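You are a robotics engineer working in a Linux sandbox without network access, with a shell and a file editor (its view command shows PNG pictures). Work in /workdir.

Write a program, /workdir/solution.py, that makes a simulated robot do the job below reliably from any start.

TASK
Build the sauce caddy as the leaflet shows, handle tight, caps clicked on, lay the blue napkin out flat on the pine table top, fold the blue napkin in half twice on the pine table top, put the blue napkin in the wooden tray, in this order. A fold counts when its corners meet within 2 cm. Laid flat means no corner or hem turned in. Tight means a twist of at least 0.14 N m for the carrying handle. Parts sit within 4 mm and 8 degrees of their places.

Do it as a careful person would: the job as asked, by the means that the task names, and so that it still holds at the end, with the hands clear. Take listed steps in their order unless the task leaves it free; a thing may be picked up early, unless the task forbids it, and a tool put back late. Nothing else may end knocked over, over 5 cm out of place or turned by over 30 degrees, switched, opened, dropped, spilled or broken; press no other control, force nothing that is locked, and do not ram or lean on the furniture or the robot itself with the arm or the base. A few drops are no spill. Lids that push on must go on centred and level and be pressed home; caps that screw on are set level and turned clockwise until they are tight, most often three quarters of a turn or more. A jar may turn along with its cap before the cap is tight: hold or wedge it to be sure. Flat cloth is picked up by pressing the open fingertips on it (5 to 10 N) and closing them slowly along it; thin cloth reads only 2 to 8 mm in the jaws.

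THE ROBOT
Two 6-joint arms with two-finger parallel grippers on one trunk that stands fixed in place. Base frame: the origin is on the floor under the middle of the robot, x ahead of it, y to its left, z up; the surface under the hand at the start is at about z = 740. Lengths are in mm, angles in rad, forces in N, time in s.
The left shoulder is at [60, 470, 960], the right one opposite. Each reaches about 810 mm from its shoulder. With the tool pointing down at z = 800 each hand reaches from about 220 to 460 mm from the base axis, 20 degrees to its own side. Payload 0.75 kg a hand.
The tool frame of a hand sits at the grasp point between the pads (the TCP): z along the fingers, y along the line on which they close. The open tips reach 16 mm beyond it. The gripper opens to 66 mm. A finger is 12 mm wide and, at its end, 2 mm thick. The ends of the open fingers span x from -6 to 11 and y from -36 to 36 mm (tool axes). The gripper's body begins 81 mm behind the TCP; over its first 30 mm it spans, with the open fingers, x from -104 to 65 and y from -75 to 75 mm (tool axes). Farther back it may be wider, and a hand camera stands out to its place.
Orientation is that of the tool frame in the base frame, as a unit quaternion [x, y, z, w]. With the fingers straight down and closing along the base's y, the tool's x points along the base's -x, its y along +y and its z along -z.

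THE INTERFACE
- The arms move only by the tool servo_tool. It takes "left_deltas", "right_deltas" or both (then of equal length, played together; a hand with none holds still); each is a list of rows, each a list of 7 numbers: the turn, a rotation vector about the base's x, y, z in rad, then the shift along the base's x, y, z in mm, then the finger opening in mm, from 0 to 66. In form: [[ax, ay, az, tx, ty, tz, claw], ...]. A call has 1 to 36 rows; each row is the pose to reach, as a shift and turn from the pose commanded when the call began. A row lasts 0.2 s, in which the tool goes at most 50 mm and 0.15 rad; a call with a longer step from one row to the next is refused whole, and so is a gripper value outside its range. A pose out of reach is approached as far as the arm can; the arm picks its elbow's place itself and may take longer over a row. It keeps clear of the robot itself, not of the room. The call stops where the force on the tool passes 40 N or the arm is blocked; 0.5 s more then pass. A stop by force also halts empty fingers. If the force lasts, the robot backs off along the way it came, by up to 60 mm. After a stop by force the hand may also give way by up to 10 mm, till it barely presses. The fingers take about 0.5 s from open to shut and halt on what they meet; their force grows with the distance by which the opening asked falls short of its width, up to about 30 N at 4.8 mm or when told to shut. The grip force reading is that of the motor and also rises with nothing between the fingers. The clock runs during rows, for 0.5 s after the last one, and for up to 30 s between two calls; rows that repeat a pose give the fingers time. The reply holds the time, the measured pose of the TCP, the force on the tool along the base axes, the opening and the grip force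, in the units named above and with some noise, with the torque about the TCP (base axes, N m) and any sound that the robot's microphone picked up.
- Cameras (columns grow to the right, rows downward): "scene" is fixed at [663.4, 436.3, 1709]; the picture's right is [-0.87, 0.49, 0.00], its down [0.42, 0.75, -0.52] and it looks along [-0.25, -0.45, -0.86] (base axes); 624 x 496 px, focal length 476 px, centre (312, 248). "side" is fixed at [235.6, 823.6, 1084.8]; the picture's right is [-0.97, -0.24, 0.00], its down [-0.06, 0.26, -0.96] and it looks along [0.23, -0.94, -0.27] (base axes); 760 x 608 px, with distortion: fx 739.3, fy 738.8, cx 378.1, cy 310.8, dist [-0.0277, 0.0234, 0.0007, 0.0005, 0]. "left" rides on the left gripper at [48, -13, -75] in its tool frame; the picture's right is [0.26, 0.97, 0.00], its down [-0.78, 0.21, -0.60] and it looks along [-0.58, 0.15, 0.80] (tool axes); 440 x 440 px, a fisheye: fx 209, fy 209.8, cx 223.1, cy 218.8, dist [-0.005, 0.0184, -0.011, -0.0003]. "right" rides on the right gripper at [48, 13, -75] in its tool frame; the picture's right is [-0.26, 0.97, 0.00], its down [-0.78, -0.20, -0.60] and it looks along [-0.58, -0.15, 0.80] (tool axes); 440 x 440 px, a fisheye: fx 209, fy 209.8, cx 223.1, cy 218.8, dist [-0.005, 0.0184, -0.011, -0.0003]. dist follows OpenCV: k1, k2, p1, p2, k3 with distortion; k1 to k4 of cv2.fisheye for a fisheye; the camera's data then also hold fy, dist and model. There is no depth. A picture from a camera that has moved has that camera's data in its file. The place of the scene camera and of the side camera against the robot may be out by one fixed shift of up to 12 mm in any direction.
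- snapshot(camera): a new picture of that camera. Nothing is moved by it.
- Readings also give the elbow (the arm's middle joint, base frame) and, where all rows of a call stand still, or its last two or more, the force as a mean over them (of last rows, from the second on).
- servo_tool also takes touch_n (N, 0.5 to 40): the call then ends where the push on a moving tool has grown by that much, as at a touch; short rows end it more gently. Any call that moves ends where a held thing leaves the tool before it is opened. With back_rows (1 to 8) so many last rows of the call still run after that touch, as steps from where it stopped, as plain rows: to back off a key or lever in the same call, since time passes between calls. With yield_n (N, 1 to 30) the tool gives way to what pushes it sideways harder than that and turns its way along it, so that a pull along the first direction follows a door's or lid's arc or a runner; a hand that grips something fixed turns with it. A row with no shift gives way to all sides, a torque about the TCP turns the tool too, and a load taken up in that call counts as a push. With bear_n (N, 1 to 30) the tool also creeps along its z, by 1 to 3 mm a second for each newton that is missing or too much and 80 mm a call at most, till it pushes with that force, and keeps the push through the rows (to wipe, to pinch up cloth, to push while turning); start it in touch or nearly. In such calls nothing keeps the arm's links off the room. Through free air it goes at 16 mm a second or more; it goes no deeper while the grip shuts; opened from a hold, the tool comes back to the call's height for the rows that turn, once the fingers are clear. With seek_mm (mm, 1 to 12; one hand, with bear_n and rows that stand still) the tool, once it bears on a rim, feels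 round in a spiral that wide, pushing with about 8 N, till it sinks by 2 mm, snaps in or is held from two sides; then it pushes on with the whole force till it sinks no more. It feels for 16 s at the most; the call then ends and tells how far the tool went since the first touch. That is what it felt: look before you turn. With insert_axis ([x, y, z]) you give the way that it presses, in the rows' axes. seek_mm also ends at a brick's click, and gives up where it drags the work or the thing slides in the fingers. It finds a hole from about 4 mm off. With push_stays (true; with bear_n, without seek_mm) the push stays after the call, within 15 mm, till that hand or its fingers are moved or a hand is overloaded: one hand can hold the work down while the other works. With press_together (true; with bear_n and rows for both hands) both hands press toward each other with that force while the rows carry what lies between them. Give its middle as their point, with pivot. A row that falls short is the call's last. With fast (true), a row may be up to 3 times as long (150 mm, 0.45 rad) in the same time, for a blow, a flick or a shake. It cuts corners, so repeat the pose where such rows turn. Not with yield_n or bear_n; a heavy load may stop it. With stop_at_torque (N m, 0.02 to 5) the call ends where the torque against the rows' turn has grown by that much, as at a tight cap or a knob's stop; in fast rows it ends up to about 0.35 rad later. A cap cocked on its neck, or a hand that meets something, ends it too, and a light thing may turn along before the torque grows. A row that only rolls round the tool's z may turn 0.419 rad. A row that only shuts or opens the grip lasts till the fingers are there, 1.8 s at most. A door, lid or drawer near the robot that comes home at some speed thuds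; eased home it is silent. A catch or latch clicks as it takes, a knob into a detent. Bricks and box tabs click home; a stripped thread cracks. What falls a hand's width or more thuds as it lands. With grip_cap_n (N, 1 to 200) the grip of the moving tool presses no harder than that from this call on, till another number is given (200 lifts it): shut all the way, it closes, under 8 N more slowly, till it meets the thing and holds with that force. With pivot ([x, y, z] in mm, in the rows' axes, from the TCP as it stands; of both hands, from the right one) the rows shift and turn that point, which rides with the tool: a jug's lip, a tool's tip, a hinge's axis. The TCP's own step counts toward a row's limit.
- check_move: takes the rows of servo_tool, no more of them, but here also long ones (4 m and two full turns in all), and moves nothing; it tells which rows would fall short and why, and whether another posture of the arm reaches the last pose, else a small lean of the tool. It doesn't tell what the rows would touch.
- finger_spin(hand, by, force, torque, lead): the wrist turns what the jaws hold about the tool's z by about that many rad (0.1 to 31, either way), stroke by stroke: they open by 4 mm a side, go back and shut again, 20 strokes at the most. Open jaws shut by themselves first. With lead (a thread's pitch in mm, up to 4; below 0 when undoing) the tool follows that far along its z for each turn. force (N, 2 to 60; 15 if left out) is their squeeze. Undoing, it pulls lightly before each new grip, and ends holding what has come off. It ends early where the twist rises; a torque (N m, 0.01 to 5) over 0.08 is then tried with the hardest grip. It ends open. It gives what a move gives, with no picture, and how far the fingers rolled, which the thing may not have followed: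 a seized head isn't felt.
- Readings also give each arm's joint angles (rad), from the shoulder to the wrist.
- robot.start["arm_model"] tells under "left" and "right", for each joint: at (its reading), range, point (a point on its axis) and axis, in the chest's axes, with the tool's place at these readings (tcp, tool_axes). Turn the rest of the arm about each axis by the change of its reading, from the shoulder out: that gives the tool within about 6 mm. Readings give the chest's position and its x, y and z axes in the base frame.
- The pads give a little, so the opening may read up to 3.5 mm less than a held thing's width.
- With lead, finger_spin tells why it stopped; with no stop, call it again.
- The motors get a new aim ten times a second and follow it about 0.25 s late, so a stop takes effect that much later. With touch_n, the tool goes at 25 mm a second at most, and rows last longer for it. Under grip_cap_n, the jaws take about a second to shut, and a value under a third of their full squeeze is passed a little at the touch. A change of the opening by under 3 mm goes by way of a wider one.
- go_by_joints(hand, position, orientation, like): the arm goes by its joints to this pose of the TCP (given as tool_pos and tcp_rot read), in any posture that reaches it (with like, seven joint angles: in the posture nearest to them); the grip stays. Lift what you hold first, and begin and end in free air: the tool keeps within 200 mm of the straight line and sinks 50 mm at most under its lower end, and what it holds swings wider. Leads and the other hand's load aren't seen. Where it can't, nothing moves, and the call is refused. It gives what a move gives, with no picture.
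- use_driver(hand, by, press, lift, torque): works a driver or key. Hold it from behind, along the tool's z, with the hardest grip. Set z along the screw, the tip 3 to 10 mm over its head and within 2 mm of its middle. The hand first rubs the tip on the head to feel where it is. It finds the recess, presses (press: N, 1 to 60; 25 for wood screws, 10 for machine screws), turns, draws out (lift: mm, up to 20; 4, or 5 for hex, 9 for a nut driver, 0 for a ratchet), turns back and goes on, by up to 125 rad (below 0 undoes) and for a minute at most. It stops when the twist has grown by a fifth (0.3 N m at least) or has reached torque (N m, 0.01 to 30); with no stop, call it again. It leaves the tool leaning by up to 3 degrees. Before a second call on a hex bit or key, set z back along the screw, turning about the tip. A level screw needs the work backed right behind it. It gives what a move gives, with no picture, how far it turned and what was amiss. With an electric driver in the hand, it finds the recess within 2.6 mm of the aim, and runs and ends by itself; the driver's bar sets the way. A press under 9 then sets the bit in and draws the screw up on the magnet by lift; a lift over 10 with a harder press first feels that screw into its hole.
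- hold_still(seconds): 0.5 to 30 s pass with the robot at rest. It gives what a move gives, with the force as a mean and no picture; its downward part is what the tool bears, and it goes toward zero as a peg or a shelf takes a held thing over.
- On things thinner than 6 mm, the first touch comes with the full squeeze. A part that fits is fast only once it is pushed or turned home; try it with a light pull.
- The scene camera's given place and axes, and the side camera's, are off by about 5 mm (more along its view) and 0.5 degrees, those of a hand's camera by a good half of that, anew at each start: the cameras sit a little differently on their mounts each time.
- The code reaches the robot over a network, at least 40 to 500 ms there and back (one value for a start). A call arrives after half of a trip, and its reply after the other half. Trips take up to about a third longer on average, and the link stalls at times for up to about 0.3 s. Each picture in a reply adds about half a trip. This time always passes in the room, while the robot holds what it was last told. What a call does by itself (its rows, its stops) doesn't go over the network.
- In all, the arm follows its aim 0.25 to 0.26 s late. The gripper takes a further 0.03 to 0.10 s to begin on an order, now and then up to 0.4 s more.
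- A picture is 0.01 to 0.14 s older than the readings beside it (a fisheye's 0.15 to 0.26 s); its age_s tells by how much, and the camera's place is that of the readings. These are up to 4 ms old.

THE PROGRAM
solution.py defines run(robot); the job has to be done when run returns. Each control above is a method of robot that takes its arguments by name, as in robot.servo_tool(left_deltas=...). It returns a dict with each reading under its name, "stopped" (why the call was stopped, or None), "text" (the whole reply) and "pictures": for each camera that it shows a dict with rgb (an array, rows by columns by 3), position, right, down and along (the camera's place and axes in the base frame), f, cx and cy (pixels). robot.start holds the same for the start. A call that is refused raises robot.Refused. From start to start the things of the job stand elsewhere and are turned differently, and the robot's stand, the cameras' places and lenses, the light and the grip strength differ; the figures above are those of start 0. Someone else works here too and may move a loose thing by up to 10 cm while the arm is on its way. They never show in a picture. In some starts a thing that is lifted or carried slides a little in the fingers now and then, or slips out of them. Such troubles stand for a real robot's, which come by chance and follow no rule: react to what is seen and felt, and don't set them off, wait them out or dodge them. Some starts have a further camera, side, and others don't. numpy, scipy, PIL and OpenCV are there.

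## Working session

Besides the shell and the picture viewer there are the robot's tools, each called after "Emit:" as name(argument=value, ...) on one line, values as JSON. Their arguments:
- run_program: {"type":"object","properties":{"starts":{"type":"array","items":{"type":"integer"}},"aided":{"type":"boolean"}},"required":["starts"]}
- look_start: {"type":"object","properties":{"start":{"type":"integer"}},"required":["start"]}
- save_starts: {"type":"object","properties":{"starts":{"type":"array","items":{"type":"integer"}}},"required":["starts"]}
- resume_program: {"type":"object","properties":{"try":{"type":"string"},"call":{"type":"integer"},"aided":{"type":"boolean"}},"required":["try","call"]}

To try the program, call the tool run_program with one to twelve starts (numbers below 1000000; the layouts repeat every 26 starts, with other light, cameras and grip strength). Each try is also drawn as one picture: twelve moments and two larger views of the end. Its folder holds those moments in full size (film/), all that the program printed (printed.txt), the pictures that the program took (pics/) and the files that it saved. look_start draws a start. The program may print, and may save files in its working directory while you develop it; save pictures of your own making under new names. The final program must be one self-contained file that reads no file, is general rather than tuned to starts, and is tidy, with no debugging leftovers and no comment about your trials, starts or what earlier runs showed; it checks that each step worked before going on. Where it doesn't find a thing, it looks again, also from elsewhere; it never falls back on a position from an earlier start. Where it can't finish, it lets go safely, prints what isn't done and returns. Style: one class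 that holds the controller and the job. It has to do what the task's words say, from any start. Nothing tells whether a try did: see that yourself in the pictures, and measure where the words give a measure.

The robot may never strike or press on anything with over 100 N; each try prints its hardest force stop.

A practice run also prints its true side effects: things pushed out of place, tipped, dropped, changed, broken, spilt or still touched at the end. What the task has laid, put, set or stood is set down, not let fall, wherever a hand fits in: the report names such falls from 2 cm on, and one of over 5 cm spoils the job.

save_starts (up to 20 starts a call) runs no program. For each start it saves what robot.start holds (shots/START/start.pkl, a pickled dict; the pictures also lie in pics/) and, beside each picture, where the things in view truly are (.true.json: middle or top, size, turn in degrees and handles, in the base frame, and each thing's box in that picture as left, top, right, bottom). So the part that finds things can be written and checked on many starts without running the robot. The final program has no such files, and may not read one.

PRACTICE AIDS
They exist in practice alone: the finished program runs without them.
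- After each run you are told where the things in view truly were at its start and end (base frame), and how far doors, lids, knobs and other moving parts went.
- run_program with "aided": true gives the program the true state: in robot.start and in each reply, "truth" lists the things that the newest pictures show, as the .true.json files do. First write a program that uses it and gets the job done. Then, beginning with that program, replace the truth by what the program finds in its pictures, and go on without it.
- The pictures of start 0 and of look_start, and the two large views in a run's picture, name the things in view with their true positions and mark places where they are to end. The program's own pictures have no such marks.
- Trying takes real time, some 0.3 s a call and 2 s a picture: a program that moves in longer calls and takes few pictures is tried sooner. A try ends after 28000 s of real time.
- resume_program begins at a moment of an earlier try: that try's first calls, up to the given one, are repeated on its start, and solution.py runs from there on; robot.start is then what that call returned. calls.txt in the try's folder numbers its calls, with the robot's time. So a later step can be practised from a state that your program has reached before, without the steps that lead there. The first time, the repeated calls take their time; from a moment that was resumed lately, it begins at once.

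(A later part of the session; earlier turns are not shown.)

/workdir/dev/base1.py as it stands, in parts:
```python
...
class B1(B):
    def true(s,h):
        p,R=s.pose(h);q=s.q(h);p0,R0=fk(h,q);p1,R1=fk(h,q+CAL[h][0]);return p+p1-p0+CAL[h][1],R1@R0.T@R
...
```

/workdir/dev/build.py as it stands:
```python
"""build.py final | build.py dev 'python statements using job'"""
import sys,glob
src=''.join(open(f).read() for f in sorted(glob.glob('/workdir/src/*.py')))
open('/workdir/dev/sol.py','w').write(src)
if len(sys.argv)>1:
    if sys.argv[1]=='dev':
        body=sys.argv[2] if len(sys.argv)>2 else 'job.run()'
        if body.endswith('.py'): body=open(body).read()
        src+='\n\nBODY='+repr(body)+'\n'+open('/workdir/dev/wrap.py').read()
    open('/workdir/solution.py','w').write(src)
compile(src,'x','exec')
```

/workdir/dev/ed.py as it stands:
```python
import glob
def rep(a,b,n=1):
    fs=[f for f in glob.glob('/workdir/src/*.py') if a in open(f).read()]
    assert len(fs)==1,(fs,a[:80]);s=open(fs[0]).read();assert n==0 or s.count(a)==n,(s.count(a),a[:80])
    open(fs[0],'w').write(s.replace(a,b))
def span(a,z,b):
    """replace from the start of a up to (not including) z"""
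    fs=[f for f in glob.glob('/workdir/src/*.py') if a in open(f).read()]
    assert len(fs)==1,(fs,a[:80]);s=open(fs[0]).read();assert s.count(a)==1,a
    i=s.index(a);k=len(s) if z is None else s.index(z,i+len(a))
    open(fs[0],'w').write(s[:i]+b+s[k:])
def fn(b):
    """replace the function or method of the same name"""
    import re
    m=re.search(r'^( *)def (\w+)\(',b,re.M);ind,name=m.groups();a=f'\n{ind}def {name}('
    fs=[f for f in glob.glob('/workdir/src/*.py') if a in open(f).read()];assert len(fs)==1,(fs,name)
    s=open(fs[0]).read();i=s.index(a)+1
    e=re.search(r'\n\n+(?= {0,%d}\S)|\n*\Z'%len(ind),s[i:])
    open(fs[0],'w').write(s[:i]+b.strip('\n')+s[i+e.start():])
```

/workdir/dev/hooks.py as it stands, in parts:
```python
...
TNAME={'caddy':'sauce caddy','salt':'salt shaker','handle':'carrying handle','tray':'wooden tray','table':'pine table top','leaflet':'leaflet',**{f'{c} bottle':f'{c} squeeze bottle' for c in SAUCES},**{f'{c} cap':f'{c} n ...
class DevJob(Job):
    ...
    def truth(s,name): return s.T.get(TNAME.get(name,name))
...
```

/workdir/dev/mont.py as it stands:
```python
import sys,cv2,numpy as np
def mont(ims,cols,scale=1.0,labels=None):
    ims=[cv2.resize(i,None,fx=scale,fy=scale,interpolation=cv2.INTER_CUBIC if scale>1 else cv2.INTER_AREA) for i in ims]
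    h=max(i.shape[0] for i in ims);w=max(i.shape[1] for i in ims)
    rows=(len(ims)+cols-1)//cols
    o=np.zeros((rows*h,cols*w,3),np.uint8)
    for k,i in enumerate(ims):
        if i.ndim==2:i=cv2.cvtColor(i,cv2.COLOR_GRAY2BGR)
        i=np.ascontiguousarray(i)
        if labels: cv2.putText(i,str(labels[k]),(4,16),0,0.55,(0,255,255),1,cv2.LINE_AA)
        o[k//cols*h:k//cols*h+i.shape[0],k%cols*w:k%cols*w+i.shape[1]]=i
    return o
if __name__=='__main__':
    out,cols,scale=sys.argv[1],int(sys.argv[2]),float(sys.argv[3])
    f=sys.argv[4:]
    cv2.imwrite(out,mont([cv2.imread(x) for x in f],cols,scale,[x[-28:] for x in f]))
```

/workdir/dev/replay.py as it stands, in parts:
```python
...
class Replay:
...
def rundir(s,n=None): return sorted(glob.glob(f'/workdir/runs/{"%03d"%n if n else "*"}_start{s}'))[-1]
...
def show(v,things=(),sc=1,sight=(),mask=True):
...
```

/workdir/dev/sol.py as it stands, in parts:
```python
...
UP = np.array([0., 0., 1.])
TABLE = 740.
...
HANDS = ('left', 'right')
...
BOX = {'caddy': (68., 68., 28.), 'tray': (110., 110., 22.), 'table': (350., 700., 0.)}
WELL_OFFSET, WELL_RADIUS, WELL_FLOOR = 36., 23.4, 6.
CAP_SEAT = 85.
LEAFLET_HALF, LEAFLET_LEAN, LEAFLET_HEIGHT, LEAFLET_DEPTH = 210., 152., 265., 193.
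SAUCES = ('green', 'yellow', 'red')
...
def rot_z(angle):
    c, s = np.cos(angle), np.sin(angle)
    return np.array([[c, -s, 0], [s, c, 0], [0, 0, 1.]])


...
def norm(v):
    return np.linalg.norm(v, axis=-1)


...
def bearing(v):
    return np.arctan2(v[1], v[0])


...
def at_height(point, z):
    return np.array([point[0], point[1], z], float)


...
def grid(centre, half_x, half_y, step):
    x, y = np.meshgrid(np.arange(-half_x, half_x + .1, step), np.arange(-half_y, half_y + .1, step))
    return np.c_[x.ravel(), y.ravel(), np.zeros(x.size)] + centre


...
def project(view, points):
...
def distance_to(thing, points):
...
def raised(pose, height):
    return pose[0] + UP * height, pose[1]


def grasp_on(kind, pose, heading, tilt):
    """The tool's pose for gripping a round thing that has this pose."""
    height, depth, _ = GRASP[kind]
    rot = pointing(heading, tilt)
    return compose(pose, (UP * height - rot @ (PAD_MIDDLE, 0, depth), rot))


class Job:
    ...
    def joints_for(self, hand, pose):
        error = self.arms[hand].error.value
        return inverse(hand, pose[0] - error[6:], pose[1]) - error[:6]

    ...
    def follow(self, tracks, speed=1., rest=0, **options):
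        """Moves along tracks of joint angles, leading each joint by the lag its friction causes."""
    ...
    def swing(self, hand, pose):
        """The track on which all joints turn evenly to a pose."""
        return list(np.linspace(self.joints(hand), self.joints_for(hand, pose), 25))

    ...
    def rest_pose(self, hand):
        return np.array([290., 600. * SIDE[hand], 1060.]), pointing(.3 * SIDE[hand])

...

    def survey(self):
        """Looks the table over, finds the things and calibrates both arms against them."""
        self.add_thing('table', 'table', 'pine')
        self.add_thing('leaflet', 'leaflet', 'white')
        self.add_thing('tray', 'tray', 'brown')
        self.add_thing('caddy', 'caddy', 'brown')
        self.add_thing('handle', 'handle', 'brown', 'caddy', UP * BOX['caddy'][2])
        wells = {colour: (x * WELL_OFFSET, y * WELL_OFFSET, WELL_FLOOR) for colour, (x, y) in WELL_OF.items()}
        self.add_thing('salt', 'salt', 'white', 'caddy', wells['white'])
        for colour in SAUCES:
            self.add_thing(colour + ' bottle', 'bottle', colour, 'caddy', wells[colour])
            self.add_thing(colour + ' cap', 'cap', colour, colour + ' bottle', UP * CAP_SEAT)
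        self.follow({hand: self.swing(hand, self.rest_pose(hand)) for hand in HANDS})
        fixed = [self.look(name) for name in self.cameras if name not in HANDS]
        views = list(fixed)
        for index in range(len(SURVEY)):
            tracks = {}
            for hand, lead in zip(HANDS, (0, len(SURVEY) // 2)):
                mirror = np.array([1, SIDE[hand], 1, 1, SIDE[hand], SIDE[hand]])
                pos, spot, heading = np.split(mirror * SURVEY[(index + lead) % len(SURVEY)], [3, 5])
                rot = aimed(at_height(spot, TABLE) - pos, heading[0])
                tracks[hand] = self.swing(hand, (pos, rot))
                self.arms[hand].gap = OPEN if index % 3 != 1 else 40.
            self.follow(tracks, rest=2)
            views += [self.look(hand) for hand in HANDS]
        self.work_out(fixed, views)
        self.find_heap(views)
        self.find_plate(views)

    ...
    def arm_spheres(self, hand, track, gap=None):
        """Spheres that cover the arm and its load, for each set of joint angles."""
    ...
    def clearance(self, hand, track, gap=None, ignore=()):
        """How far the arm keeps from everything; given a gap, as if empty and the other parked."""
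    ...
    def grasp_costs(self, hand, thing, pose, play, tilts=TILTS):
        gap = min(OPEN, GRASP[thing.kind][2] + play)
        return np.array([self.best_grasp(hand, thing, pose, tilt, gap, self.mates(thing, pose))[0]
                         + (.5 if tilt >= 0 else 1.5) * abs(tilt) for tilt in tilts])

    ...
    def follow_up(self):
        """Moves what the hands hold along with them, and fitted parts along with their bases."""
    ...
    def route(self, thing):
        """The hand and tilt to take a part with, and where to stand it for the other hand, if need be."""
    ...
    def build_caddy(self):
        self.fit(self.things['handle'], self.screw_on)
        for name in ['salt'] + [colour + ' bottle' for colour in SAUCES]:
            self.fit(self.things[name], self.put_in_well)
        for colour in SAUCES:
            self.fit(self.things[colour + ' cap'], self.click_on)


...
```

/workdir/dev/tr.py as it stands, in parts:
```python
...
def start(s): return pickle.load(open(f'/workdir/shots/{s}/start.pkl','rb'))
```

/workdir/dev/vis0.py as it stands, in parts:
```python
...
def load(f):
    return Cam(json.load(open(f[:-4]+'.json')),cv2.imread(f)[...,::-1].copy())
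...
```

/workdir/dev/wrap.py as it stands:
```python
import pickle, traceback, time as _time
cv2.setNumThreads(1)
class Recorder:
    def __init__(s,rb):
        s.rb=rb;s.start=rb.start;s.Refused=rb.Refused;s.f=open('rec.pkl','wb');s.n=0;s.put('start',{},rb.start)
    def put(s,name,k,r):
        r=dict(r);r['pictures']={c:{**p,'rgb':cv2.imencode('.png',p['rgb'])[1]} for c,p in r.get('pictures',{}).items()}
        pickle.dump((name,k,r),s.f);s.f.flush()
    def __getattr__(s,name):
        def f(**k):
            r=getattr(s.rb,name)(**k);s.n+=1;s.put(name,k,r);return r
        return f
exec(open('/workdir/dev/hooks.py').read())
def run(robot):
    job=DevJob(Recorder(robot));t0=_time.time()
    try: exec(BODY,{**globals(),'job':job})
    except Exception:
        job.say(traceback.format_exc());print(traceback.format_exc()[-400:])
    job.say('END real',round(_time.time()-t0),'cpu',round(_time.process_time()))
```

Emit:
resume_program(try="012_start15", call=66, aided=true)

```text
start 15: the program ran to its end; ended at 224 s after 33 calls; force stops 0; side effects: none; picture: runs/013_start15/film.png
truly, at the start (base frame, mm): sauce caddy middle [383.0, 394.0, 760.0], turned 91.0 degrees; red squeeze bottle middle [456.0, 217.0, 787.0], turned 29.0 degrees; yellow squeeze bottle middle [317.0, 252.0, 787.0], turned -55.0 degrees; green squeeze bottle middle [571.0, 471.0, 787.0], turned 123.0 degrees; salt shaker middle [515.0, 31.0, 778.0], turned -176.0 degrees; carrying handle middle [367.0, -52.0, 811.0], turned -44.0 degrees; red nozzle cap middle [565.0, 277.0, 756.0], turned 153.0 degrees; yellow nozzle cap middle [416.0, 509.0, 756.0], turned 88.0 degrees; green nozzle cap middle [588.0, 122.0, 756.0], turned -109.0 degrees; blue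 napkin middle [477.0, 109.0, 762.0], its own corners [[452.0, 130.0, 741.0], [447.0, 17.0, 743.0], [451.0, 89.0, 787.0], [524.0, 218.0, 741.0]], 22% lying open; tray top [405.0, -315.0, 745.0], turned 49.0 degrees; wooden tray middle [405.0, -315.0, 751.0], turned 49.0 degrees; leaflet middle [765.0, 161.0, 873.0], turned -92.0 degrees
truly, at the end (base frame, mm): sauce caddy middle [381.0, 396.0, 760.0], turned 86.0 degrees; red squeeze bottle middle [456.0, 217.0, 787.0], turned 29.0 degrees; yellow squeeze bottle middle [317.0, 252.0, 787.0], turned -55.0 degrees; green squeeze bottle middle [571.0, 471.0, 787.0], turned 123.0 degrees; salt shaker middle [515.0, 31.0, 778.0], turned -176.0 degrees; carrying handle middle [381.0, 396.0, 840.0], turned 25.0 degrees; red nozzle cap middle [565.0, 277.0, 756.0], turned 153.0 degrees; yellow nozzle cap middle [416.0, 509.0, 756.0], turned 88.0 degrees; green nozzle cap middle [588.0, 122.0, 756.0], turned -109.0 degrees; blue napkin middle [477.0, 109.0, 762.0], its own corners [[452.0, 130.0, 741.0], [447.0, 17.0, 743.0], [451.0, 89.0, 787.0], [524.0, 218.0, 741.0]], 22% lying open; tray top [405.0, -315.0, 745.0], turned 49.0 degrees; wooden tray middle [405.0, -315.0, 751.0], turned 49.0 degrees; leaflet middle [765.0, 161.0, 873.0], turned -92.0 degrees
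[382.5, 396.6, 906.7] q6 -3.054 F [-3.6, 2.0, 14.1] M [0.06, 0.19, 0.06] gap 28.8 h 26.0 [769.0, 911.0] c [381.0, 397.0, 760.0] 86.0 ['left hand out of reach, approached as far as the arm can: row 1 (row 1: joint 6 at its end (1 is at the shoulder); short by 0.0 mm and 0.017 rad)', "left joints allow a turn about the tool's z of: [0.0, -6.109]"]
turn 217.6 [382.5, 396.5, 906.6] q6 -3.054 F [-6.2, 3.5, 15.2] M [-0.03, 0.11, 0.06] gap 28.8 h 26.0 [769.0, 911.0] c [381.0, 397.0, 760.0] 86.0 ['left hand out of reach, approached as far as the arm can: row 1 (row 1: joint 6 at its end (1 is at the shoulder); short by 0.0 mm and 0.017 rad)', "left joints allow a turn about the tool's z of: [0.0, -6.109]"]
turn 218.5 [382.7, 396.6, 906.3] q6 -3.061 F [-5.7, 4.1, 17.7] M [0.15, 0.25, 0.04] gap 28.8 h 25.0 [769.0, 911.0] c [381.0, 396.0, 760.0] 86.0 ['left hand out of reach, approached as far as the arm can: row 1 (row 1: joint 6 at its end (1 is at the shoulder); short by 0.0 mm and 0.017 rad)', "left joints allow a turn about the tool's z of: [0.0, -6.109]"]
turn 219.5 [382.7, 396.5, 906.3] q6 -3.061 F [-5.1, 4.0, 18.7] M [0.17, 0.25, 0.08] gap 28.8 h 25.0 [769.0, 911.0] c [381.0, 396.0, 760.0] 86.0 ['left hand out of reach, approached as far as the arm can: row 1 (row 1: joint 6 at its end (1 is at the shoulder); short by 0.0 mm and 0.017 rad)', "left joints allow a turn about the tool's z of: [0.0, -6.109]"]
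turn 220.4 [382.8, 396.3, 906.3] q6 -3.06 F [-4.9, 3.9, 14.9] M [0.0, 0.07, 0.07] gap 28.8 h 25.0 [769.0, 911.0] c [381.0, 396.0, 760.0] 86.0 ['left hand out of reach, approached as far as the arm can: row 1 (row 1: joint 6 at its end (1 is at the shoulder); short by 0.0 mm and 0.017 rad)', "left joints allow a turn about the tool's z of: [0.0, -6.109]"]
turn 221.3 [382.8, 396.1, 906.4] q6 -3.056 F [-4.0, 5.9, 14.4] M [0.03, 0.1, 0.05] gap 28.8 h 25.0 [769.0, 911.0] c [381.0, 396.0, 760.0] 86.0 ['left hand out of reach, approached as far as the arm can: row 1 (row 1: joint 6 at its end (1 is at the shoulder); short by 0.0 mm and 0.017 rad)', "left joints allow a turn about the tool's z of: [0.0, -6.109]"]
turn 222.3 [383.0, 395.9, 906.3] q6 -3.058 F [-3.5, 5.4, 16.8] M [0.19, 0.21, 0.08] gap 28.8 h 25.0 [769.0, 911.0] c [381.0, 396.0, 760.0] 86.0 ['left hand out of reach, approached as far as the arm can: row 1 (row 1: joint 6 at its end (1 is at the shoulder); short by 0.0 mm and 0.017 rad)', "left joints allow a turn about the tool's z of: [0.0, -6.109]"]
```

```bash
cd /workdir && cut -c1-190 runs/013_start15/printed.txt | head -10; head -3 runs/013_start15/calls.txt; sed -n 64,70p runs/013_start15/calls.txt
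```

```text
shut 202.7 [380.8, 397.0, 908.9] q6 -2.566 F [-3.4, 0.2, -0.4] M [0.04, -0.01, 0.02] gap 28.8 h 53.0 [769.0, 911.0] c [380.0, 397.0, 760.0] 86.0 ["left joints allow a turn about the tool's z
press 205.0 [382.0, 397.1, 907.1] q6 -2.564 F [-7.7, -0.3, 14.5] M [-0.01, 0.01, -0.01] gap 28.8 h 53.0 [769.0, 911.0] c [380.0, 397.0, 760.0] 86.0 ["left joints allow a turn about the tool'
turn 206.7 [382.1, 397.2, 906.9] q6 -2.653 F [-7.2, 0.3, 15.7] M [0.08, 0.01, 0.02] gap 28.8 h 49.0 [769.0, 911.0] c [380.0, 397.0, 760.0] 86.0 ["left joints allow a turn about the tool's z 
turn 208.5 [382.1, 397.1, 906.9] q6 -2.744 F [-6.0, 1.0, 14.8] M [0.26, 0.17, 0.04] gap 28.8 h 43.0 [769.0, 911.0] c [380.0, 397.0, 760.0] 86.0 ["left joints allow a turn about the tool's z 
turn 210.2 [382.3, 397.1, 906.7] q6 -2.841 F [-6.6, 0.9, 17.3] M [0.2, 0.07, 0.07] gap 28.8 h 38.0 [769.0, 911.0] c [380.0, 397.0, 760.0] 86.0 ["left joints allow a turn about the tool's z o
turn 211.9 [382.4, 397.0, 906.6] q6 -2.932 F [-6.3, 0.5, 18.1] M [0.27, 0.25, 0.01] gap 28.8 h 33.0 [769.0, 911.0] c [380.0, 397.0, 760.0] 86.0 ["left joints allow a turn about the tool's z 
turn 213.6 [382.4, 397.0, 906.7] q6 -3.026 F [-5.7, 0.6, 15.8] M [0.32, 0.19, 0.02] gap 28.8 h 28.0 [769.0, 911.0] c [380.0, 397.0, 760.0] 86.0 ["left joints allow a turn about the tool's z 
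turn 214.8 [382.4, 396.8, 906.7] q6 -3.056 F [-5.5, 1.8, 15.4] M [-0.01, 0.16, 0.03] gap 28.8 h 26.0 [769.0, 911.0] c [380.0, 397.0, 760.0] 86.0 ['left hand out of reach, approached as far a
turn 215.7 [382.4, 396.7, 906.7] q6 -3.056 F [-4.8, 1.6, 14.9] M [0.03, 0.22, 0.07] gap 28.8 h 26.0 [769.0, 911.0] c [381.0, 397.0, 760.0] 86.0 ['left hand out of reach, approached as far as
turn 216.7 [382.5, 396.6, 906.7] q6 -3.054 F [-3.6, 2.0, 14.1] M [0.06, 0.19, 0.06] gap 28.8 h 26.0 [769.0, 911.0] c [381.0, 397.0, 760.0] 86.0 ['left hand out of reach, approached as far as
1 4.2 s servo_tool
2 4.3 s snapshot
3 4.6 s snapshot
64 139.0 s snapshot
65 200.9 s finger_spin
66 201.0 s snapshot
67 202.7 s servo_tool
68 202.7 s snapshot
69 205.0 s servo_tool
70 205.1 s snapshot
```

```bash
cd /workdir && cat > solution.py <<'E'
import numpy as np
def run(robot):
    f=open('log.txt','w')
    def rep(tag,r,pic=True):
        x=[l for l in r['text'].split('\n') if l and not l.startswith(('left_','right_','chest','t:','left joints'))]
        T={t['name']:t for t in robot.snapshot(camera='left')['truth']}
        h,c=T['carrying handle'],T['sauce caddy']
        print(tag,r['t'],r['left_tool_pos'],'q6',r['left_joint angles'][-1],'F',r['left_ft_force'],'M',r['left_moment'],'gap',r['left_finger_gap'],'h',h['yaw'],h['foot_top_z'],'c',c['centre'],c['yaw'],x,file=f,flush=True)
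    rep('back',robot.servo_tool(left_deltas=[[0,0,.14*k,0,0,0,60] for k in range(1,22)]))
    rep('shut',robot.servo_tool(left_deltas=[[0]*7]*4))
    rep('press',robot.servo_tool(left_deltas=[[0]*7]*8,bear_n=15))
    for i in range(24):
        rep('turn',robot.servo_tool(left_deltas=[[0,0,-.03*k,0,0,0,0] for k in (1,2,3,3,3)],bear_n=15))
    robot.servo_tool(left_deltas=[[0]*6+[60]]*4)
E
```

```text
(no output)
```

Emit:
resume_program(try="012_start15", call=66, aided=true)

```text
start 15: the program ran to its end; ended at 253 s after 55 calls; force stops 0; side effects: none; picture: runs/014_start15/film.png
truly, at the start (base frame, mm): sauce caddy middle [383.0, 394.0, 760.0], turned 91.0 degrees; red squeeze bottle middle [456.0, 217.0, 787.0], turned 29.0 degrees; yellow squeeze bottle middle [317.0, 252.0, 787.0], turned -55.0 degrees; green squeeze bottle middle [571.0, 471.0, 787.0], turned 123.0 degrees; salt shaker middle [515.0, 31.0, 778.0], turned -176.0 degrees; carrying handle middle [367.0, -52.0, 811.0], turned -44.0 degrees; red nozzle cap middle [565.0, 277.0, 756.0], turned 153.0 degrees; yellow nozzle cap middle [416.0, 509.0, 756.0], turned 88.0 degrees; green nozzle cap middle [588.0, 122.0, 756.0], turned -109.0 degrees; blue napkin middle [477.0, 109.0, 762.0], its own corners [[452.0, 130.0, 741.0], [447.0, 17.0, 743.0], [451.0, 89.0, 787.0], [524.0, 218.0, 741.0]], 22% lying open; tray top [405.0, -315.0, 745.0], turned 49.0 degrees; wooden tray middle [405.0, -315.0, 751.0], turned 49.0 degrees; leaflet middle [765.0, 161.0, 873.0], turned -92.0 degrees
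truly, at the end (base frame, mm): sauce caddy middle [381.0, 397.0, 760.0], turned 86.0 degrees; red squeeze bottle middle [456.0, 217.0, 787.0], turned 29.0 degrees; yellow squeeze bottle middle [317.0, 252.0, 787.0], turned -55.0 degrees; green squeeze bottle middle [571.0, 471.0, 787.0], turned 123.0 degrees; salt shaker middle [515.0, 31.0, 778.0], turned -176.0 degrees; carrying handle middle [381.0, 397.0, 840.0], turned -72.0 degrees; red nozzle cap middle [565.0, 277.0, 756.0], turned 153.0 degrees; yellow nozzle cap middle [416.0, 509.0, 756.0], turned 88.0 degrees; green nozzle cap middle [588.0, 122.0, 756.0], turned -109.0 degrees; blue napkin middle [477.0, 109.0, 762.0], its own corners [[452.0, 130.0, 741.0], [447.0, 17.0, 743.0], [451.0, 89.0, 787.0], [524.0, 218.0, 741.0]], 22% lying open; tray top [405.0, -315.0, 745.0], turned 49.0 degrees; wooden tray middle [405.0, -315.0, 751.0], turned 49.0 degrees; leaflet middle [765.0, 161.0, 873.0], turned -92.0 degrees
```

```bash
cd /workdir && cut -c1-230 runs/014_start15/log.txt
```

```text
back 205.8 [383.3, 397.2, 908.3] q6 0.284 F [0.7, -0.2, -0.1] M [0.03, -0.01, -0.01] gap 59.6 h 53.0 [769.0, 911.0] c [380.0, 397.0, 760.0] 86.0 []
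shut 207.6 [383.0, 399.0, 907.4] q6 0.286 F [0.2, -0.2, -0.4] M [0.28, -0.06, 0.0] gap 29.3 h 53.0 [769.0, 911.0] c [380.0, 397.0, 760.0] 86.0 []
press 209.9 [383.8, 398.9, 906.3] q6 0.293 F [-2.1, 1.7, 11.7] M [0.12, 0.13, 0.06] gap 29.3 h 53.0 [769.0, 911.0] c [380.0, 397.0, 760.0] 86.0 []
turn 211.7 [384.0, 398.6, 906.2] q6 0.209 F [-6.3, 2.4, 16.1] M [0.32, 0.08, 0.05] gap 29.3 h 48.0 [769.0, 911.0] c [380.0, 397.0, 760.0] 86.0 []
turn 213.4 [384.0, 398.5, 906.1] q6 0.126 F [-6.2, 1.4, 16.5] M [0.4, 0.07, 0.06] gap 29.3 h 43.0 [769.0, 911.0] c [380.0, 397.0, 760.0] 86.0 []
turn 215.1 [383.9, 398.0, 905.9] q6 0.031 F [-3.3, 1.1, 14.8] M [0.5, 0.07, 0.05] gap 29.3 h 38.0 [769.0, 911.0] c [380.0, 397.0, 760.0] 86.0 []
turn 216.8 [384.0, 397.7, 905.8] q6 -0.051 F [-4.3, 1.1, 15.1] M [0.35, -0.03, 0.09] gap 29.3 h 33.0 [769.0, 911.0] c [380.0, 397.0, 760.0] 86.0 []
turn 218.6 [384.2, 397.6, 905.8] q6 -0.131 F [-4.6, 1.4, 15.8] M [0.29, 0.01, 0.06] gap 29.8 h 28.0 [769.0, 911.0] c [380.0, 397.0, 760.0] 86.0 []
turn 220.3 [384.3, 397.3, 905.7] q6 -0.22 F [-4.2, 0.9, 15.7] M [0.27, 0.07, 0.05] gap 29.8 h 22.0 [769.0, 911.0] c [380.0, 397.0, 760.0] 86.0 []
turn 222.0 [384.1, 396.8, 905.8] q6 -0.314 F [-3.4, 0.5, 17.6] M [0.24, 0.12, 0.09] gap 29.8 h 17.0 [769.0, 911.0] c [380.0, 397.0, 760.0] 86.0 []
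turn 223.8 [384.0, 396.4, 905.9] q6 -0.387 F [-3.7, 0.6, 14.2] M [0.11, 0.04, 0.07] gap 29.2 h 12.0 [769.0, 911.0] c [380.0, 397.0, 760.0] 86.0 []
turn 225.5 [384.1, 396.2, 905.7] q6 -0.475 F [-4.9, 0.2, 16.4] M [0.15, -0.1, 0.09] gap 29.2 h 6.0 [769.0, 911.0] c [380.0, 397.0, 760.0] 86.0 []
turn 227.2 [384.1, 396.0, 905.5] q6 -0.567 F [-5.4, 0.3, 18.2] M [0.19, 0.04, 0.05] gap 29.8 h 1.0 [769.0, 911.0] c [380.0, 397.0, 760.0] 86.0 []
turn 228.9 [383.9, 395.7, 905.6] q6 -0.654 F [-2.8, -1.2, 15.7] M [0.22, 0.01, 0.05] gap 29.7 h -4.0 [769.0, 911.0] c [380.0, 397.0, 760.0] 86.0 []
turn 230.7 [383.7, 395.5, 905.5] q6 -0.733 F [-3.9, 1.2, 17.3] M [0.11, -0.04, 0.11] gap 29.7 h -9.0 [769.0, 911.0] c [380.0, 397.0, 760.0] 86.0 []
turn 232.4 [383.5, 395.3, 905.6] q6 -0.824 F [-3.8, -1.0, 14.0] M [0.06, -0.14, 0.1] gap 29.7 h -15.0 [769.0, 911.0] c [380.0, 397.0, 760.0] 86.0 []
turn 234.2 [383.5, 395.1, 905.5] q6 -0.909 F [-6.5, 0.7, 15.7] M [0.05, -0.14, 0.09] gap 29.7 h -20.0 [769.0, 911.0] c [380.0, 397.0, 760.0] 86.0 []
turn 235.9 [383.3, 395.0, 905.5] q6 -1.002 F [-5.5, -1.1, 15.9] M [0.16, -0.12, 0.07] gap 29.7 h -25.0 [769.0, 911.0] c [380.0, 397.0, 760.0] 86.0 []
turn 237.6 [383.3, 394.7, 905.3] q6 -1.082 F [-4.5, -0.9, 18.3] M [0.11, 0.08, 0.09] gap 29.4 h -30.0 [769.0, 911.0] c [381.0, 397.0, 760.0] 86.0 []
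turn 239.3 [383.1, 394.5, 905.3] q6 -1.166 F [-4.0, -0.4, 16.7] M [0.1, 0.06, 0.09] gap 29.4 h -35.0 [769.0, 911.0] c [381.0, 397.0, 760.0] 86.0 []
turn 241.1 [382.9, 394.5, 905.3] q6 -1.257 F [-5.0, -1.1, 16.9] M [0.02, 0.02, 0.12] gap 29.4 h -41.0 [769.0, 911.0] c [381.0, 397.0, 760.0] 86.0 []
turn 242.8 [382.8, 394.4, 905.2] q6 -1.342 F [-4.6, -0.5, 17.4] M [0.03, 0.23, 0.07] gap 29.4 h -46.0 [769.0, 911.0] c [381.0, 397.0, 760.0] 86.0 []
turn 244.6 [382.7, 394.5, 905.2] q6 -1.426 F [-6.2, -0.5, 17.1] M [0.05, 0.23, 0.09] gap 29.3 h -51.0 [769.0, 911.0] c [381.0, 397.0, 760.0] 86.0 []
turn 246.3 [382.6, 394.5, 905.2] q6 -1.51 F [-5.6, -1.1, 18.4] M [0.03, 0.23, 0.09] gap 29.3 h -56.0 [769.0, 911.0] c [381.0, 397.0, 760.0] 86.0 []
turn 248.0 [382.4, 394.5, 905.1] q6 -1.602 F [-6.5, -0.2, 18.4] M [0.07, 0.21, 0.06] gap 29.2 h -62.0 [769.0, 911.0] c [381.0, 397.0, 760.0] 86.0 []
turn 249.8 [382.3, 394.5, 905.1] q6 -1.689 F [-5.7, 0.3, 17.6] M [0.02, 0.2, 0.11] gap 29.2 h -67.0 [769.0, 911.0] c [381.0, 397.0, 760.0] 86.0 []
turn 251.6 [381.9, 394.4, 905.0] q6 -1.775 F [-5.7, -0.6, 16.0] M [0.1, 0.08, 0.02] gap 29.1 h -72.0 [769.0, 911.0] c [381.0, 397.0, 760.0] 86.0 []
```

```bash
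cd /workdir && cat > solution.py <<'E'
import numpy as np
def run(robot):
    f=open('log.txt','w')
    def rep(tag,r,pic=True):
        x=[l[:70] for l in r['text'].split('\n') if l and not l.startswith(('left_','right_','chest','t:','left joints'))]
        T={t['name']:t for t in robot.snapshot(camera='left')['truth']}
        h,c=T['carrying handle'],T['sauce caddy']
        print(tag,r['left_joint angles'][-1],r['left_ft_force'][2],'M',r['left_moment'][2],'h',h['yaw'],h['foot_top_z'][0],'c',c['yaw'],*x,file=f,flush=True)
    for s in range(3):
        rep('back',robot.servo_tool(left_deltas=[[0]*6+[60]]*3+[[0,0,.14*k,0,0,0,60] for k in range(1,34)]))
        rep('shut',robot.servo_tool(left_deltas=[[0]*7]*4))
        rep('press',robot.servo_tool(left_deltas=[[0]*7]*8,bear_n=12))
        for i in range(19):
            rep('t',robot.servo_tool(left_deltas=[[0,0,-.08*k,0,0,0,0] for k in (1,2,3,3)],bear_n=12))
    robot.servo_tool(left_deltas=[[0]*6+[60]]*4)
E
```

```text
(no output)
```

Emit:
resume_program(try="012_start15", call=66, aided=true)

```text
start 15: the program ran to its end; ended at 328 s after 133 calls; force stops 0; side effects: none; picture: runs/015_start15/film.png
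truly, at the start (base frame, mm): sauce caddy middle [383.0, 394.0, 760.0], turned 91.0 degrees; red squeeze bottle middle [456.0, 217.0, 787.0], turned 29.0 degrees; yellow squeeze bottle middle [317.0, 252.0, 787.0], turned -55.0 degrees; green squeeze bottle middle [571.0, 471.0, 787.0], turned 123.0 degrees; salt shaker middle [515.0, 31.0, 778.0], turned -176.0 degrees; carrying handle middle [367.0, -52.0, 811.0], turned -44.0 degrees; red nozzle cap middle [565.0, 277.0, 756.0], turned 153.0 degrees; yellow nozzle cap middle [416.0, 509.0, 756.0], turned 88.0 degrees; green nozzle cap middle [588.0, 122.0, 756.0], turned -109.0 degrees; blue napkin middle [477.0, 109.0, 762.0], its own corners [[452.0, 130.0, 741.0], [447.0, 17.0, 743.0], [451.0, 89.0, 787.0], [524.0, 218.0, 741.0]], 22% lying open; tray top [405.0, -315.0, 745.0], turned 49.0 degrees; wooden tray middle [405.0, -315.0, 751.0], turned 49.0 degrees; leaflet middle [765.0, 161.0, 873.0], turned -92.0 degrees
truly, at the end (base frame, mm): sauce caddy middle [392.0, 405.0, 760.0], turned 62.0 degrees; red squeeze bottle middle [456.0, 217.0, 787.0], turned 29.0 degrees; yellow squeeze bottle middle [317.0, 252.0, 787.0], turned -55.0 degrees; green squeeze bottle middle [571.0, 471.0, 787.0], turned 123.0 degrees; salt shaker middle [515.0, 31.0, 778.0], turned -176.0 degrees; carrying handle middle [392.0, 405.0, 839.0], turned -4.0 degrees; red nozzle cap middle [565.0, 277.0, 756.0], turned 153.0 degrees; yellow nozzle cap middle [416.0, 509.0, 756.0], turned 88.0 degrees; green nozzle cap middle [588.0, 122.0, 756.0], turned -109.0 degrees; blue napkin middle [477.0, 109.0, 762.0], its own corners [[452.0, 130.0, 741.0], [447.0, 17.0, 743.0], [451.0, 89.0, 787.0], [524.0, 218.0, 741.0]],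 22% lying open; tray top [405.0, -315.0, 745.0], turned 49.0 degrees; leaflet middle [765.0, 161.0, 873.0], turned -92.0 degrees; wooden tray middle [405.0, -315.0, 751.0], turned 49.0 degrees
```

```bash
cd /workdir && cut -c1-130 runs/015_start15/log.txt
```

```text
back 1.983 -0.9 M 0.0 h 53.0 769.0 c 86.0
shut 1.995 -0.4 M 0.01 h 53.0 770.0 c 86.0
press 1.993 10.9 M 0.0 h 53.0 770.0 c 86.0
t 1.752 10.3 M 0.06 h 39.0 770.0 c 86.0
t 1.496 14.5 M 0.01 h 25.0 769.0 c 86.0
t 1.251 11.7 M -0.01 h 11.0 769.0 c 86.0
t 1.011 12.2 M 0.05 h -3.0 769.0 c 86.0
t 0.782 11.3 M 0.07 h -16.0 769.0 c 86.0
t 0.539 11.5 M 0.06 h -30.0 769.0 c 86.0
t 0.302 11.6 M 0.05 h -44.0 769.0 c 86.0
t 0.068 12.9 M 0.06 h -58.0 769.0 c 86.0
t -0.168 13.2 M 0.03 h -72.0 769.0 c 86.0
t -0.391 12.1 M 0.05 h -86.0 769.0 c 86.0
t -0.627 13.2 M 0.05 h -100.0 769.0 c 86.0
t -0.853 13.1 M 0.07 h -114.0 769.0 c 86.0
t -1.082 14.9 M 0.05 h -128.0 769.0 c 86.0
t -1.312 12.9 M 0.07 h -142.0 769.0 c 86.0
t -1.543 15.3 M 0.06 h -156.0 769.0 c 86.0
t -1.78 13.2 M 0.05 h -170.0 769.0 c 86.0
t -2.019 13.7 M 0.06 h 176.0 769.0 c 86.0
t -2.255 13.8 M 0.07 h 163.0 769.0 c 86.0
t -2.494 14.1 M 0.04 h 149.0 768.0 c 86.0
back 2.044 -0.3 M -0.01 h 149.0 769.0 c 86.0
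shut 2.051 0.2 M 0.03 h 149.0 769.0 c 86.0
press 2.053 10.7 M 0.0 h 149.0 769.0 c 86.0
t 1.812 17.2 M 0.08 h 136.0 768.0 c 86.0
t 1.559 11.3 M 0.0 h 122.0 768.0 c 86.0
t 1.309 10.4 M 0.04 h 108.0 768.0 c 86.0
t 1.063 12.4 M 0.06 h 94.0 768.0 c 86.0
t 0.826 14.4 M 0.03 h 81.0 768.0 c 86.0
t 0.588 13.4 M 0.03 h 67.0 768.0 c 86.0
t 0.353 12.3 M 0.04 h 53.0 768.0 c 86.0
t 0.134 14.3 M 0.16 h 40.0 768.0 c 86.0
t -0.08 11.0 M 0.28 h 28.0 768.0 c 86.0
t -0.297 9.1 M 0.35 h 20.0 768.0 c 86.0
t -0.532 14.6 M 0.39 h 20.0 768.0 c 86.0
t -0.768 11.7 M 0.32 h 20.0 768.0 c 86.0
t -0.991 11.0 M 0.35 h 20.0 768.0 c 86.0
t -1.218 17.0 M 0.37 h 20.0 768.0 c 86.0
t -1.459 16.6 M 0.27 h 17.0 768.0 c 83.0
t -1.686 18.0 M 0.37 h 17.0 768.0 c 83.0
t -1.929 12.9 M 0.27 h 16.0 768.0 c 82.0
t -2.155 5.9 M 0.28 h 16.0 768.0 c 82.0
t -2.41 10.5 M 0.17 h 16.0 768.0 c 82.0
back 2.11 -1.1 M 0.04 h 16.0 768.0 c 82.0
shut 2.114 -0.7 M -0.02 h 15.0 768.0 c 81.0
press 2.103 13.3 M -0.09 h 17.0 768.0 c 83.0
t 1.897 12.6 M 0.38 h 16.0 768.0 c 82.0
t 1.677 14.0 M 0.66 h 16.0 768.0 c 82.0
t 1.415 14.4 M 0.55 h 16.0 768.0 c 82.0
t 1.173 12.0 M 0.46 h 15.0 768.0 c 82.0
t 0.949 13.0 M 0.56 h 15.0 768.0 c 81.0
t 0.7 13.9 M 0.51 h 15.0 769.0 c 81.0
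t 0.476 14.5 M 0.58 h 15.0 769.0 c 81.0
t 0.246 12.2 M 0.48 h 15.0 769.0 c 81.0
t 0.005 14.0 M 0.4 h 12.0 769.0 c 78.0
t -0.204 17.6 M 0.59 h 12.0 770.0 c 78.0
t -0.471 12.9 M 0.39 h 12.0 771.0 c 78.0
t -0.674 12.5 M 0.54 h 13.0 772.0 c 79.0
t -0.897 13.1 M 0.51 h 13.0 772.0 c 79.0
t -1.129 11.9 M 0.58 h 14.0 773.0 c 81.0
t -1.391 3.5 M 0.22 h 12.0 773.0 c 78.0
t -1.611 15.7 M 0.42 h 8.0 770.0 c 74.0
t -1.861 10.0 M 0.31 h 3.0 769.0 c 69.0
t -2.086 9.7 M 0.36 h -3.0 768.0 c 63.0
t -2.318 15.8 M 0.44 h -4.0 768.0 c 62.0
```

```bash
cd /workdir/dev && cat > plan0.py <<'E'
from replay import *
import json
def truth_of(s):
    T={}
    for f in glob.glob(f'/workdir/shots/{s}/pics/*.true.json'):
        d=json.load(open(f))
        for t in (d if isinstance(d,list) else d['things']):T[t['name']]=t
    return T
class R:pass
def truejob(s):
    r=R();r.start=pickle.load(open(f'/workdir/shots/{s}/start.pkl','rb'));r.n=0
    j=DevJob(r);j.logfile='/dev/null';T=truth_of(s)
    j.list_things()
    for n,t in j.things.items():
        tt=T.get(TNAME[n])
        if tt is None:
            if n!='table':print(s,'missing',n)
            continue
        t.pos=at_height(tt['centre'],TABLE);t.rot=rot_z(np.radians(tt['yaw'])) if t.kind in('caddy','tray') else np.eye(3)
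        if n=='leaflet':
            t.rot=rot_z(np.radians(tt['yaw']+90));t.pos=t.pos-t.rot[:,0]*LEAFLET_DEPTH/2
    if j.things['table'].pos is None:j.things['table'].pos=np.array([590.,-50,TABLE])
    nap=T['blue napkin'];j.heap=np.vstack([grid(at_height(nap['centre'],TABLE+z),45,45,10) for z in (5,20,35)])
    return j,T
if __name__=='__main__':
    j,T=truejob(0);print({k:[v['range'] for v in (x['joints'] if 'joints' in x else x)] for k,x in j.robot.start['arm_model'].items() if k=='left'})
    for s in range(26):
        j,T=truejob(s);out=[]
        for n in ['handle','salt']+[c+' bottle' for c in SAUCES]+[c+' cap' for c in SAUCES]:
            t=j.things[n];o=''
            if t.pos is None:continue
            p0=t.pos
            try:
                for k in range(3):
                    h,tilt,spot=j.route(t);o+='%s%.1f'%(h[0],tilt)
                    if spot is None:break
                    t.pos=spot;o+='>'
            except RuntimeError:o+='FAIL%s'%p0[:2].astype(int)
            out.append(o);t.fitted=True;j.follow_up()
        print(s,j.things['caddy'].pos[:2].astype(int),*out,flush=True)
E
python3 - <<'E'
from ed import *
rep('''    def survey(self):
        """Looks the table over, finds the things and calibrates both arms against them."""
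''','''    def list_things(self):
''')
rep('''        self.follow({hand: self.swing(hand, self.rest_pose(hand)) for hand in HANDS})
        fixed =''','''
    def survey(self):
        """Looks the table over, finds the things and calibrates both arms against them."""
        self.list_things()
        self.follow({hand: self.swing(hand, self.rest_pose(hand)) for hand in HANDS})
        fixed =''')
rep("36., 23.4, 6.","36., 23.4, 8.");rep("CAP_SEAT = 85.","CAP_SEAT = 84.")
E
python3 build.py; time python3 plan0.py
```

```text
Traceback (most recent call last):
  File "/workdir/dev/plan0.py", line 26, in <module>
    j,T=truejob(0);print({k:[v['range'] for v in (x['joints'] if 'joints' in x else x)] for k,x in j.robot.start['arm_model'].items() if k=='left'})
        ~~~~~~~^^^
  File "/workdir/dev/plan0.py", line 19, in truejob
    t.pos=at_height(tt['centre'],TABLE);t.rot=rot_z(np.radians(tt['yaw'])) if t.kind in('caddy','tray') else np.eye(3)
                    ~~^^^^^^^^^^
KeyError: 'centre'

real	0m0.570s
user	0m0.370s
sys	0m0.088s
```

```bash
cd /workdir/dev && python3 - <<'E'
from plan0 import *
T=truth_of(0)
for k in('pine table top','leaflet'):print(T.get(k))
E
sed -i "s/t.pos=at_height(tt\['centre'\],TABLE)/t.pos=at_height(tt.get('centre') or tt.get('top') or tt.get('top_centre'),TABLE)/" plan0.py;  time python3 plan0.py
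```

```text
{'name': 'pine table top', 'top': [590.0, -100.0, 740.0], 'size': [1380.0, 680.0], 'yaw': 90.0}
None
0 missing leafletTraceback (most recent call last):
  File "/workdir/dev/plan0.py", line 26, in <module>
    j,T=truejob(0);print({k:[v['range'] for v in (x['joints'] if 'joints' in x else x)] for k,x in j.robot.start['arm_model'].items() if k=='left'})
                             ~^^^^^^^^^
TypeError: string indices must be integers, not 'str'

real	0m0.487s
user	0m0.439s
sys	0m0.044s
```

```bash
cd /workdir/dev && python3 - <<'E'
from plan0 import *
st=pickle.load(open(f'/workdir/shots/0/start.pkl','rb'));print(st['arm_model']['left'])
print([(s,truth_of(s).get('leaflet',{}).get('centre')) for s in range(40) if 'leaflet' in truth_of(s)])
j=mk(rundir(0,12),30)
try:j.survey()
except End:pass
L=j.things['leaflet'];print(L.pos,np.degrees(bearing(L.rot[:,0])),j.truth('leaflet'))
t=j.things['yellow cap'];print(t.pos,distance_to(L,t.pos))
for h in HANDS:print(j.grasp_costs(h,t,(t.pos,t.rot),22))
E
```

```text
{'at': [0.90286, 0.2707, 0.0, 1.36572, 0.00262, 1.52193, 0.89989], 'range': [[-3.05433, 3.05433], [-1.81514, 1.22173], [0.0, 0.0], [0.03491, 3.10669], [-3.05433, 3.05433], [-1.8326, 2.19911], [-3.05433, 3.05433]], 'point': [[60.0, 470.0, -48.0], [60.0, 470.0, 0.0], [60.0, 470.0, 0.0], [145.2, 362.0, 273.2], [268.8, 205.3, 260.1], [330.6, 127.0, 253.5], [329.3, 128.2, 148.8]], 'axis': [[0.0, 0.0, -1.0], [0.7851, 0.6194, 0.0], [0.0, 0.0, 0.0], [0.7851, 0.6194, 0.0], [-0.618, 0.7834, 0.0655], [0.785, 0.6195, -0.0026], [0.0124, -0.0114, 0.9999]], 'slides': [False, False, False, False, False, False, False], 'tcp': [328.2, 129.2, 53.8], 'tool_axes': [[-0.9999, 0.002, 0.0116], [0.0021, 0.9999, 0.0114], [-0.0116, 0.0114, -0.9999]]}
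[(2, [746.0, -103.0, 873.0]), (5, [736.0, 10.0, 873.0]), (10, [705.0, 43.0, 873.0]), (12, [770.0, -80.0, 873.0]), (15, [765.0, 161.0, 873.0]), (18, [716.0, -53.0, 873.0]), (19, [790.0, 184.0, 873.0]), (20, [732.0, 272.0, 873.0]), (29, [786.0, -74.0, 873.0]), (34, [765.0, 45.0, 873.0]), (35, [752.0, -3.0, 873.0]), (36, [705.0, 43.0, 873.0])]
[684.  18. 740.] -12.032113697747286 {'name': 'leaflet', 'centre': [781.0, 0.0, 873.0], 'size': [420.0, 193.0, 265.0], 'yaw': -101.0, 'tilt': 0, 'foot_top_z': [740.0, 1005.0]}
[610.43  -8.03 740.  ] 49.71105954277703
[inf inf inf inf inf inf inf inf inf inf inf inf]
[inf inf inf inf inf inf inf inf inf inf inf inf]
```

```bash
cd /workdir/dev && python3 - <<'E'
from plan0 import *
j,T=truejob(0)
L=j.things['leaflet'];L.pos=np.array([684.,18,740]);L.rot=rot_z(-.21)
t=j.things['yellow cap']
for h in HANDS:
  for tilt in (.6,.68,.75,.82,.9,.97,1.05):
    p=grasp_on('cap',(t.pos,t.rot),bearing(t.pos-SHOULDER[h]),tilt);q=j.joints_for(h,p);q2=j.joints_for(h,raised(p,55))
    c,r=j.arm_spheres(h,[q],54);k=np.argmin(c[0,:,2]-740-r+np.where(r<8,30,0))
    print(h,tilt,q,q2[[2,4]],j.clearance(h,[q],54,[t]),k,r[k])
import collections
for s in range(26):
    T=truth_of(s)
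    print(s,[ (n.split()[0][0]+n.split()[-1][0],t['centre'][:2],int(min(norm(np.array(t['centre'][:2])-SHOULDER[h][:2]) for h in HANDS))) for n,t in T.items() if 'centre' in t and n not in('leaflet',) and min(norm(np.array(t['centre'][:2])-SHOULDER[h][:2]) for h in HANDS)>655])
E
```

```text
0 missing leaflet
left 0.6 [0.71 1.43 0.2  0.   0.91 0.  ] [0.2 1. ] [18.04] 31 11.0
left 0.68 [0.71 1.31 0.48 0.   0.67 0.  ] [0.52 0.74] [13.87] 31 11.0
left 0.75 [ 0.71  1.24  0.66  0.    0.49 -0.  ] [0.7  0.56] [3.84] 31 11.0
left 0.82 [ 0.71  1.2   0.78 -0.    0.34 -0.  ] [0.83 0.41] [-5.83] 31 11.0
left 0.9 [ 0.71  1.17  0.88  0.    0.18 -0.  ] [0.93 0.26] [-15.94] 5 17.0
left 0.97 [ 0.71  1.16  0.95 -0.    0.06  0.  ] [1.   0.13] [-22.73] 5 17.0
left 1.05 [ 0.71  1.16  1.01  3.14  0.08 -3.14] [1.07 0.01] [-28.35] 5 17.0
right 0.6 [ 0.7   1.43  0.2  -0.    0.91  0.  ] [0.27 0.96] [3.84] 31 11.0
right 0.68 [ 0.7   1.25  0.6   0.    0.61 -0.  ] [0.63 0.68] [-4.59] 31 11.0
right 0.75 [ 0.7   1.2   0.75 -0.    0.45 -0.  ] [0.78 0.52] [-12.08] 31 11.0
right 0.82 [ 0.7   1.16  0.85  0.    0.3  -0.  ] [0.89 0.38] [-18.99] 31 11.0
right 0.9 [ 0.7   1.14  0.94 -0.    0.15 -0.  ] [0.99 0.23] [-13.61] 5 17.0
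right 0.97 [ 0.7   1.14  1.01  0.    0.03 -0.  ] [1.06 0.1 ] [-19.8] 5 17.0
right 1.05 [ 0.7   1.14  1.06 -3.14  0.11 -3.14] [1.12 0.04] [-14.34] 5 17.0
0 [('ss', [754.0, -396.0], 697), ('yc', [612.0, -5.0], 721)]
1 [('gb', [623.0, -55.0], 699)]
2 [('rb', [571.0, 2.0], 692)]
3 [('rb', [557.0, -1.0], 683), ('ss', [708.0, -366.0], 656), ('yc', [623.0, -78.0], 686)]
4 [('rc', [730.0, 300.0], 691)]
5 []
6 [('gb', [746.0, 416.0], 688), ('ch', [676.0, -158.0], 690), ('yc', [642.0, 122.0], 678), ('gc', [588.0, -18.0], 695)]
7 [('yb', [578.0, -65.0], 657), ('rc', [594.0, 40.0], 685)]
8 [('gc', [573.0, -16.0], 685)]
9 [('rb', [550.0, 12.0], 670)]
10 []
11 [('rc', [589.0, 31.0], 687)]
12 [('gc', [568.0, -37.0], 667)]
13 [('rb', [573.0, -59.0], 657), ('gb', [619.0, 74.0], 685)]
14 [('ss', [577.0, -10.0], 692)]
15 []
16 [('gb', [587.0, 63.0], 665), ('ss', [685.0, -239.0], 666)]
17 [('gc', [617.0, 69.0], 686)]
18 []
19 []
20 [('ss', [678.0, -213.0], 669), ('ch', [686.0, 12.0], 775)]
21 []
22 []
23 [('gb', [639.0, 47.0], 717)]
24 [('ch', [637.0, -158.0], 655)]
25 [('yb', [622.0, -46.0], 704)]
```

```bash
cd /workdir/dev && cat > m3.py <<'E'
import sys
from replay import *
run=rundir(15,12)
keep=[]
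class J(DevJob):
    def measure(s,views,thing,*a,**k):
        p=(thing.pos,thing.rot)
        r=super().measure(views,thing,*a,**k)
        if len(views)==1:
            v=views[0];keep.append((s.robot.n,thing.name,p,(thing.pos,thing.rot),{a:b for a,b in vars(v).items() if a not in('pose','hand','unknowns','maps')},s.cameras[v.name].pine,(v.hand.pos,v.hand.rot),s.truth(thing.name)))
        return r
j=J(Replay(run));j.logfile='/dev/null'
sol.WELL_FLOOR=6.;sol.CAP_SEAT=85.
try: j.survey();j.build_caddy()
except End as e: print(e)
pickle.dump(keep,open('keep15.pkl','wb'))
ims=[]
for n,name,p,p2,v,pine,hp,T in keep:
    if n in (188,190,194,212,214,218):
        v=Record(**v);t=Record(kind='cap',colour='red',pos=p[0] if n in(194,214) else p2[0],rot=p[1])
        im=show(v,[t],6,mask=False);u=(project(v,t.pos+UP*14)*6).astype(int)
        ims.append(im[u[1]-300:u[1]+300,u[0]-300:u[0]+300])
cv2.imwrite('/workdir/v/m1.png',np.vstack([np.hstack(ims[:3]),np.hstack(ims[3:])]))
E
python3 m3.py
```

```text
(no output)
```

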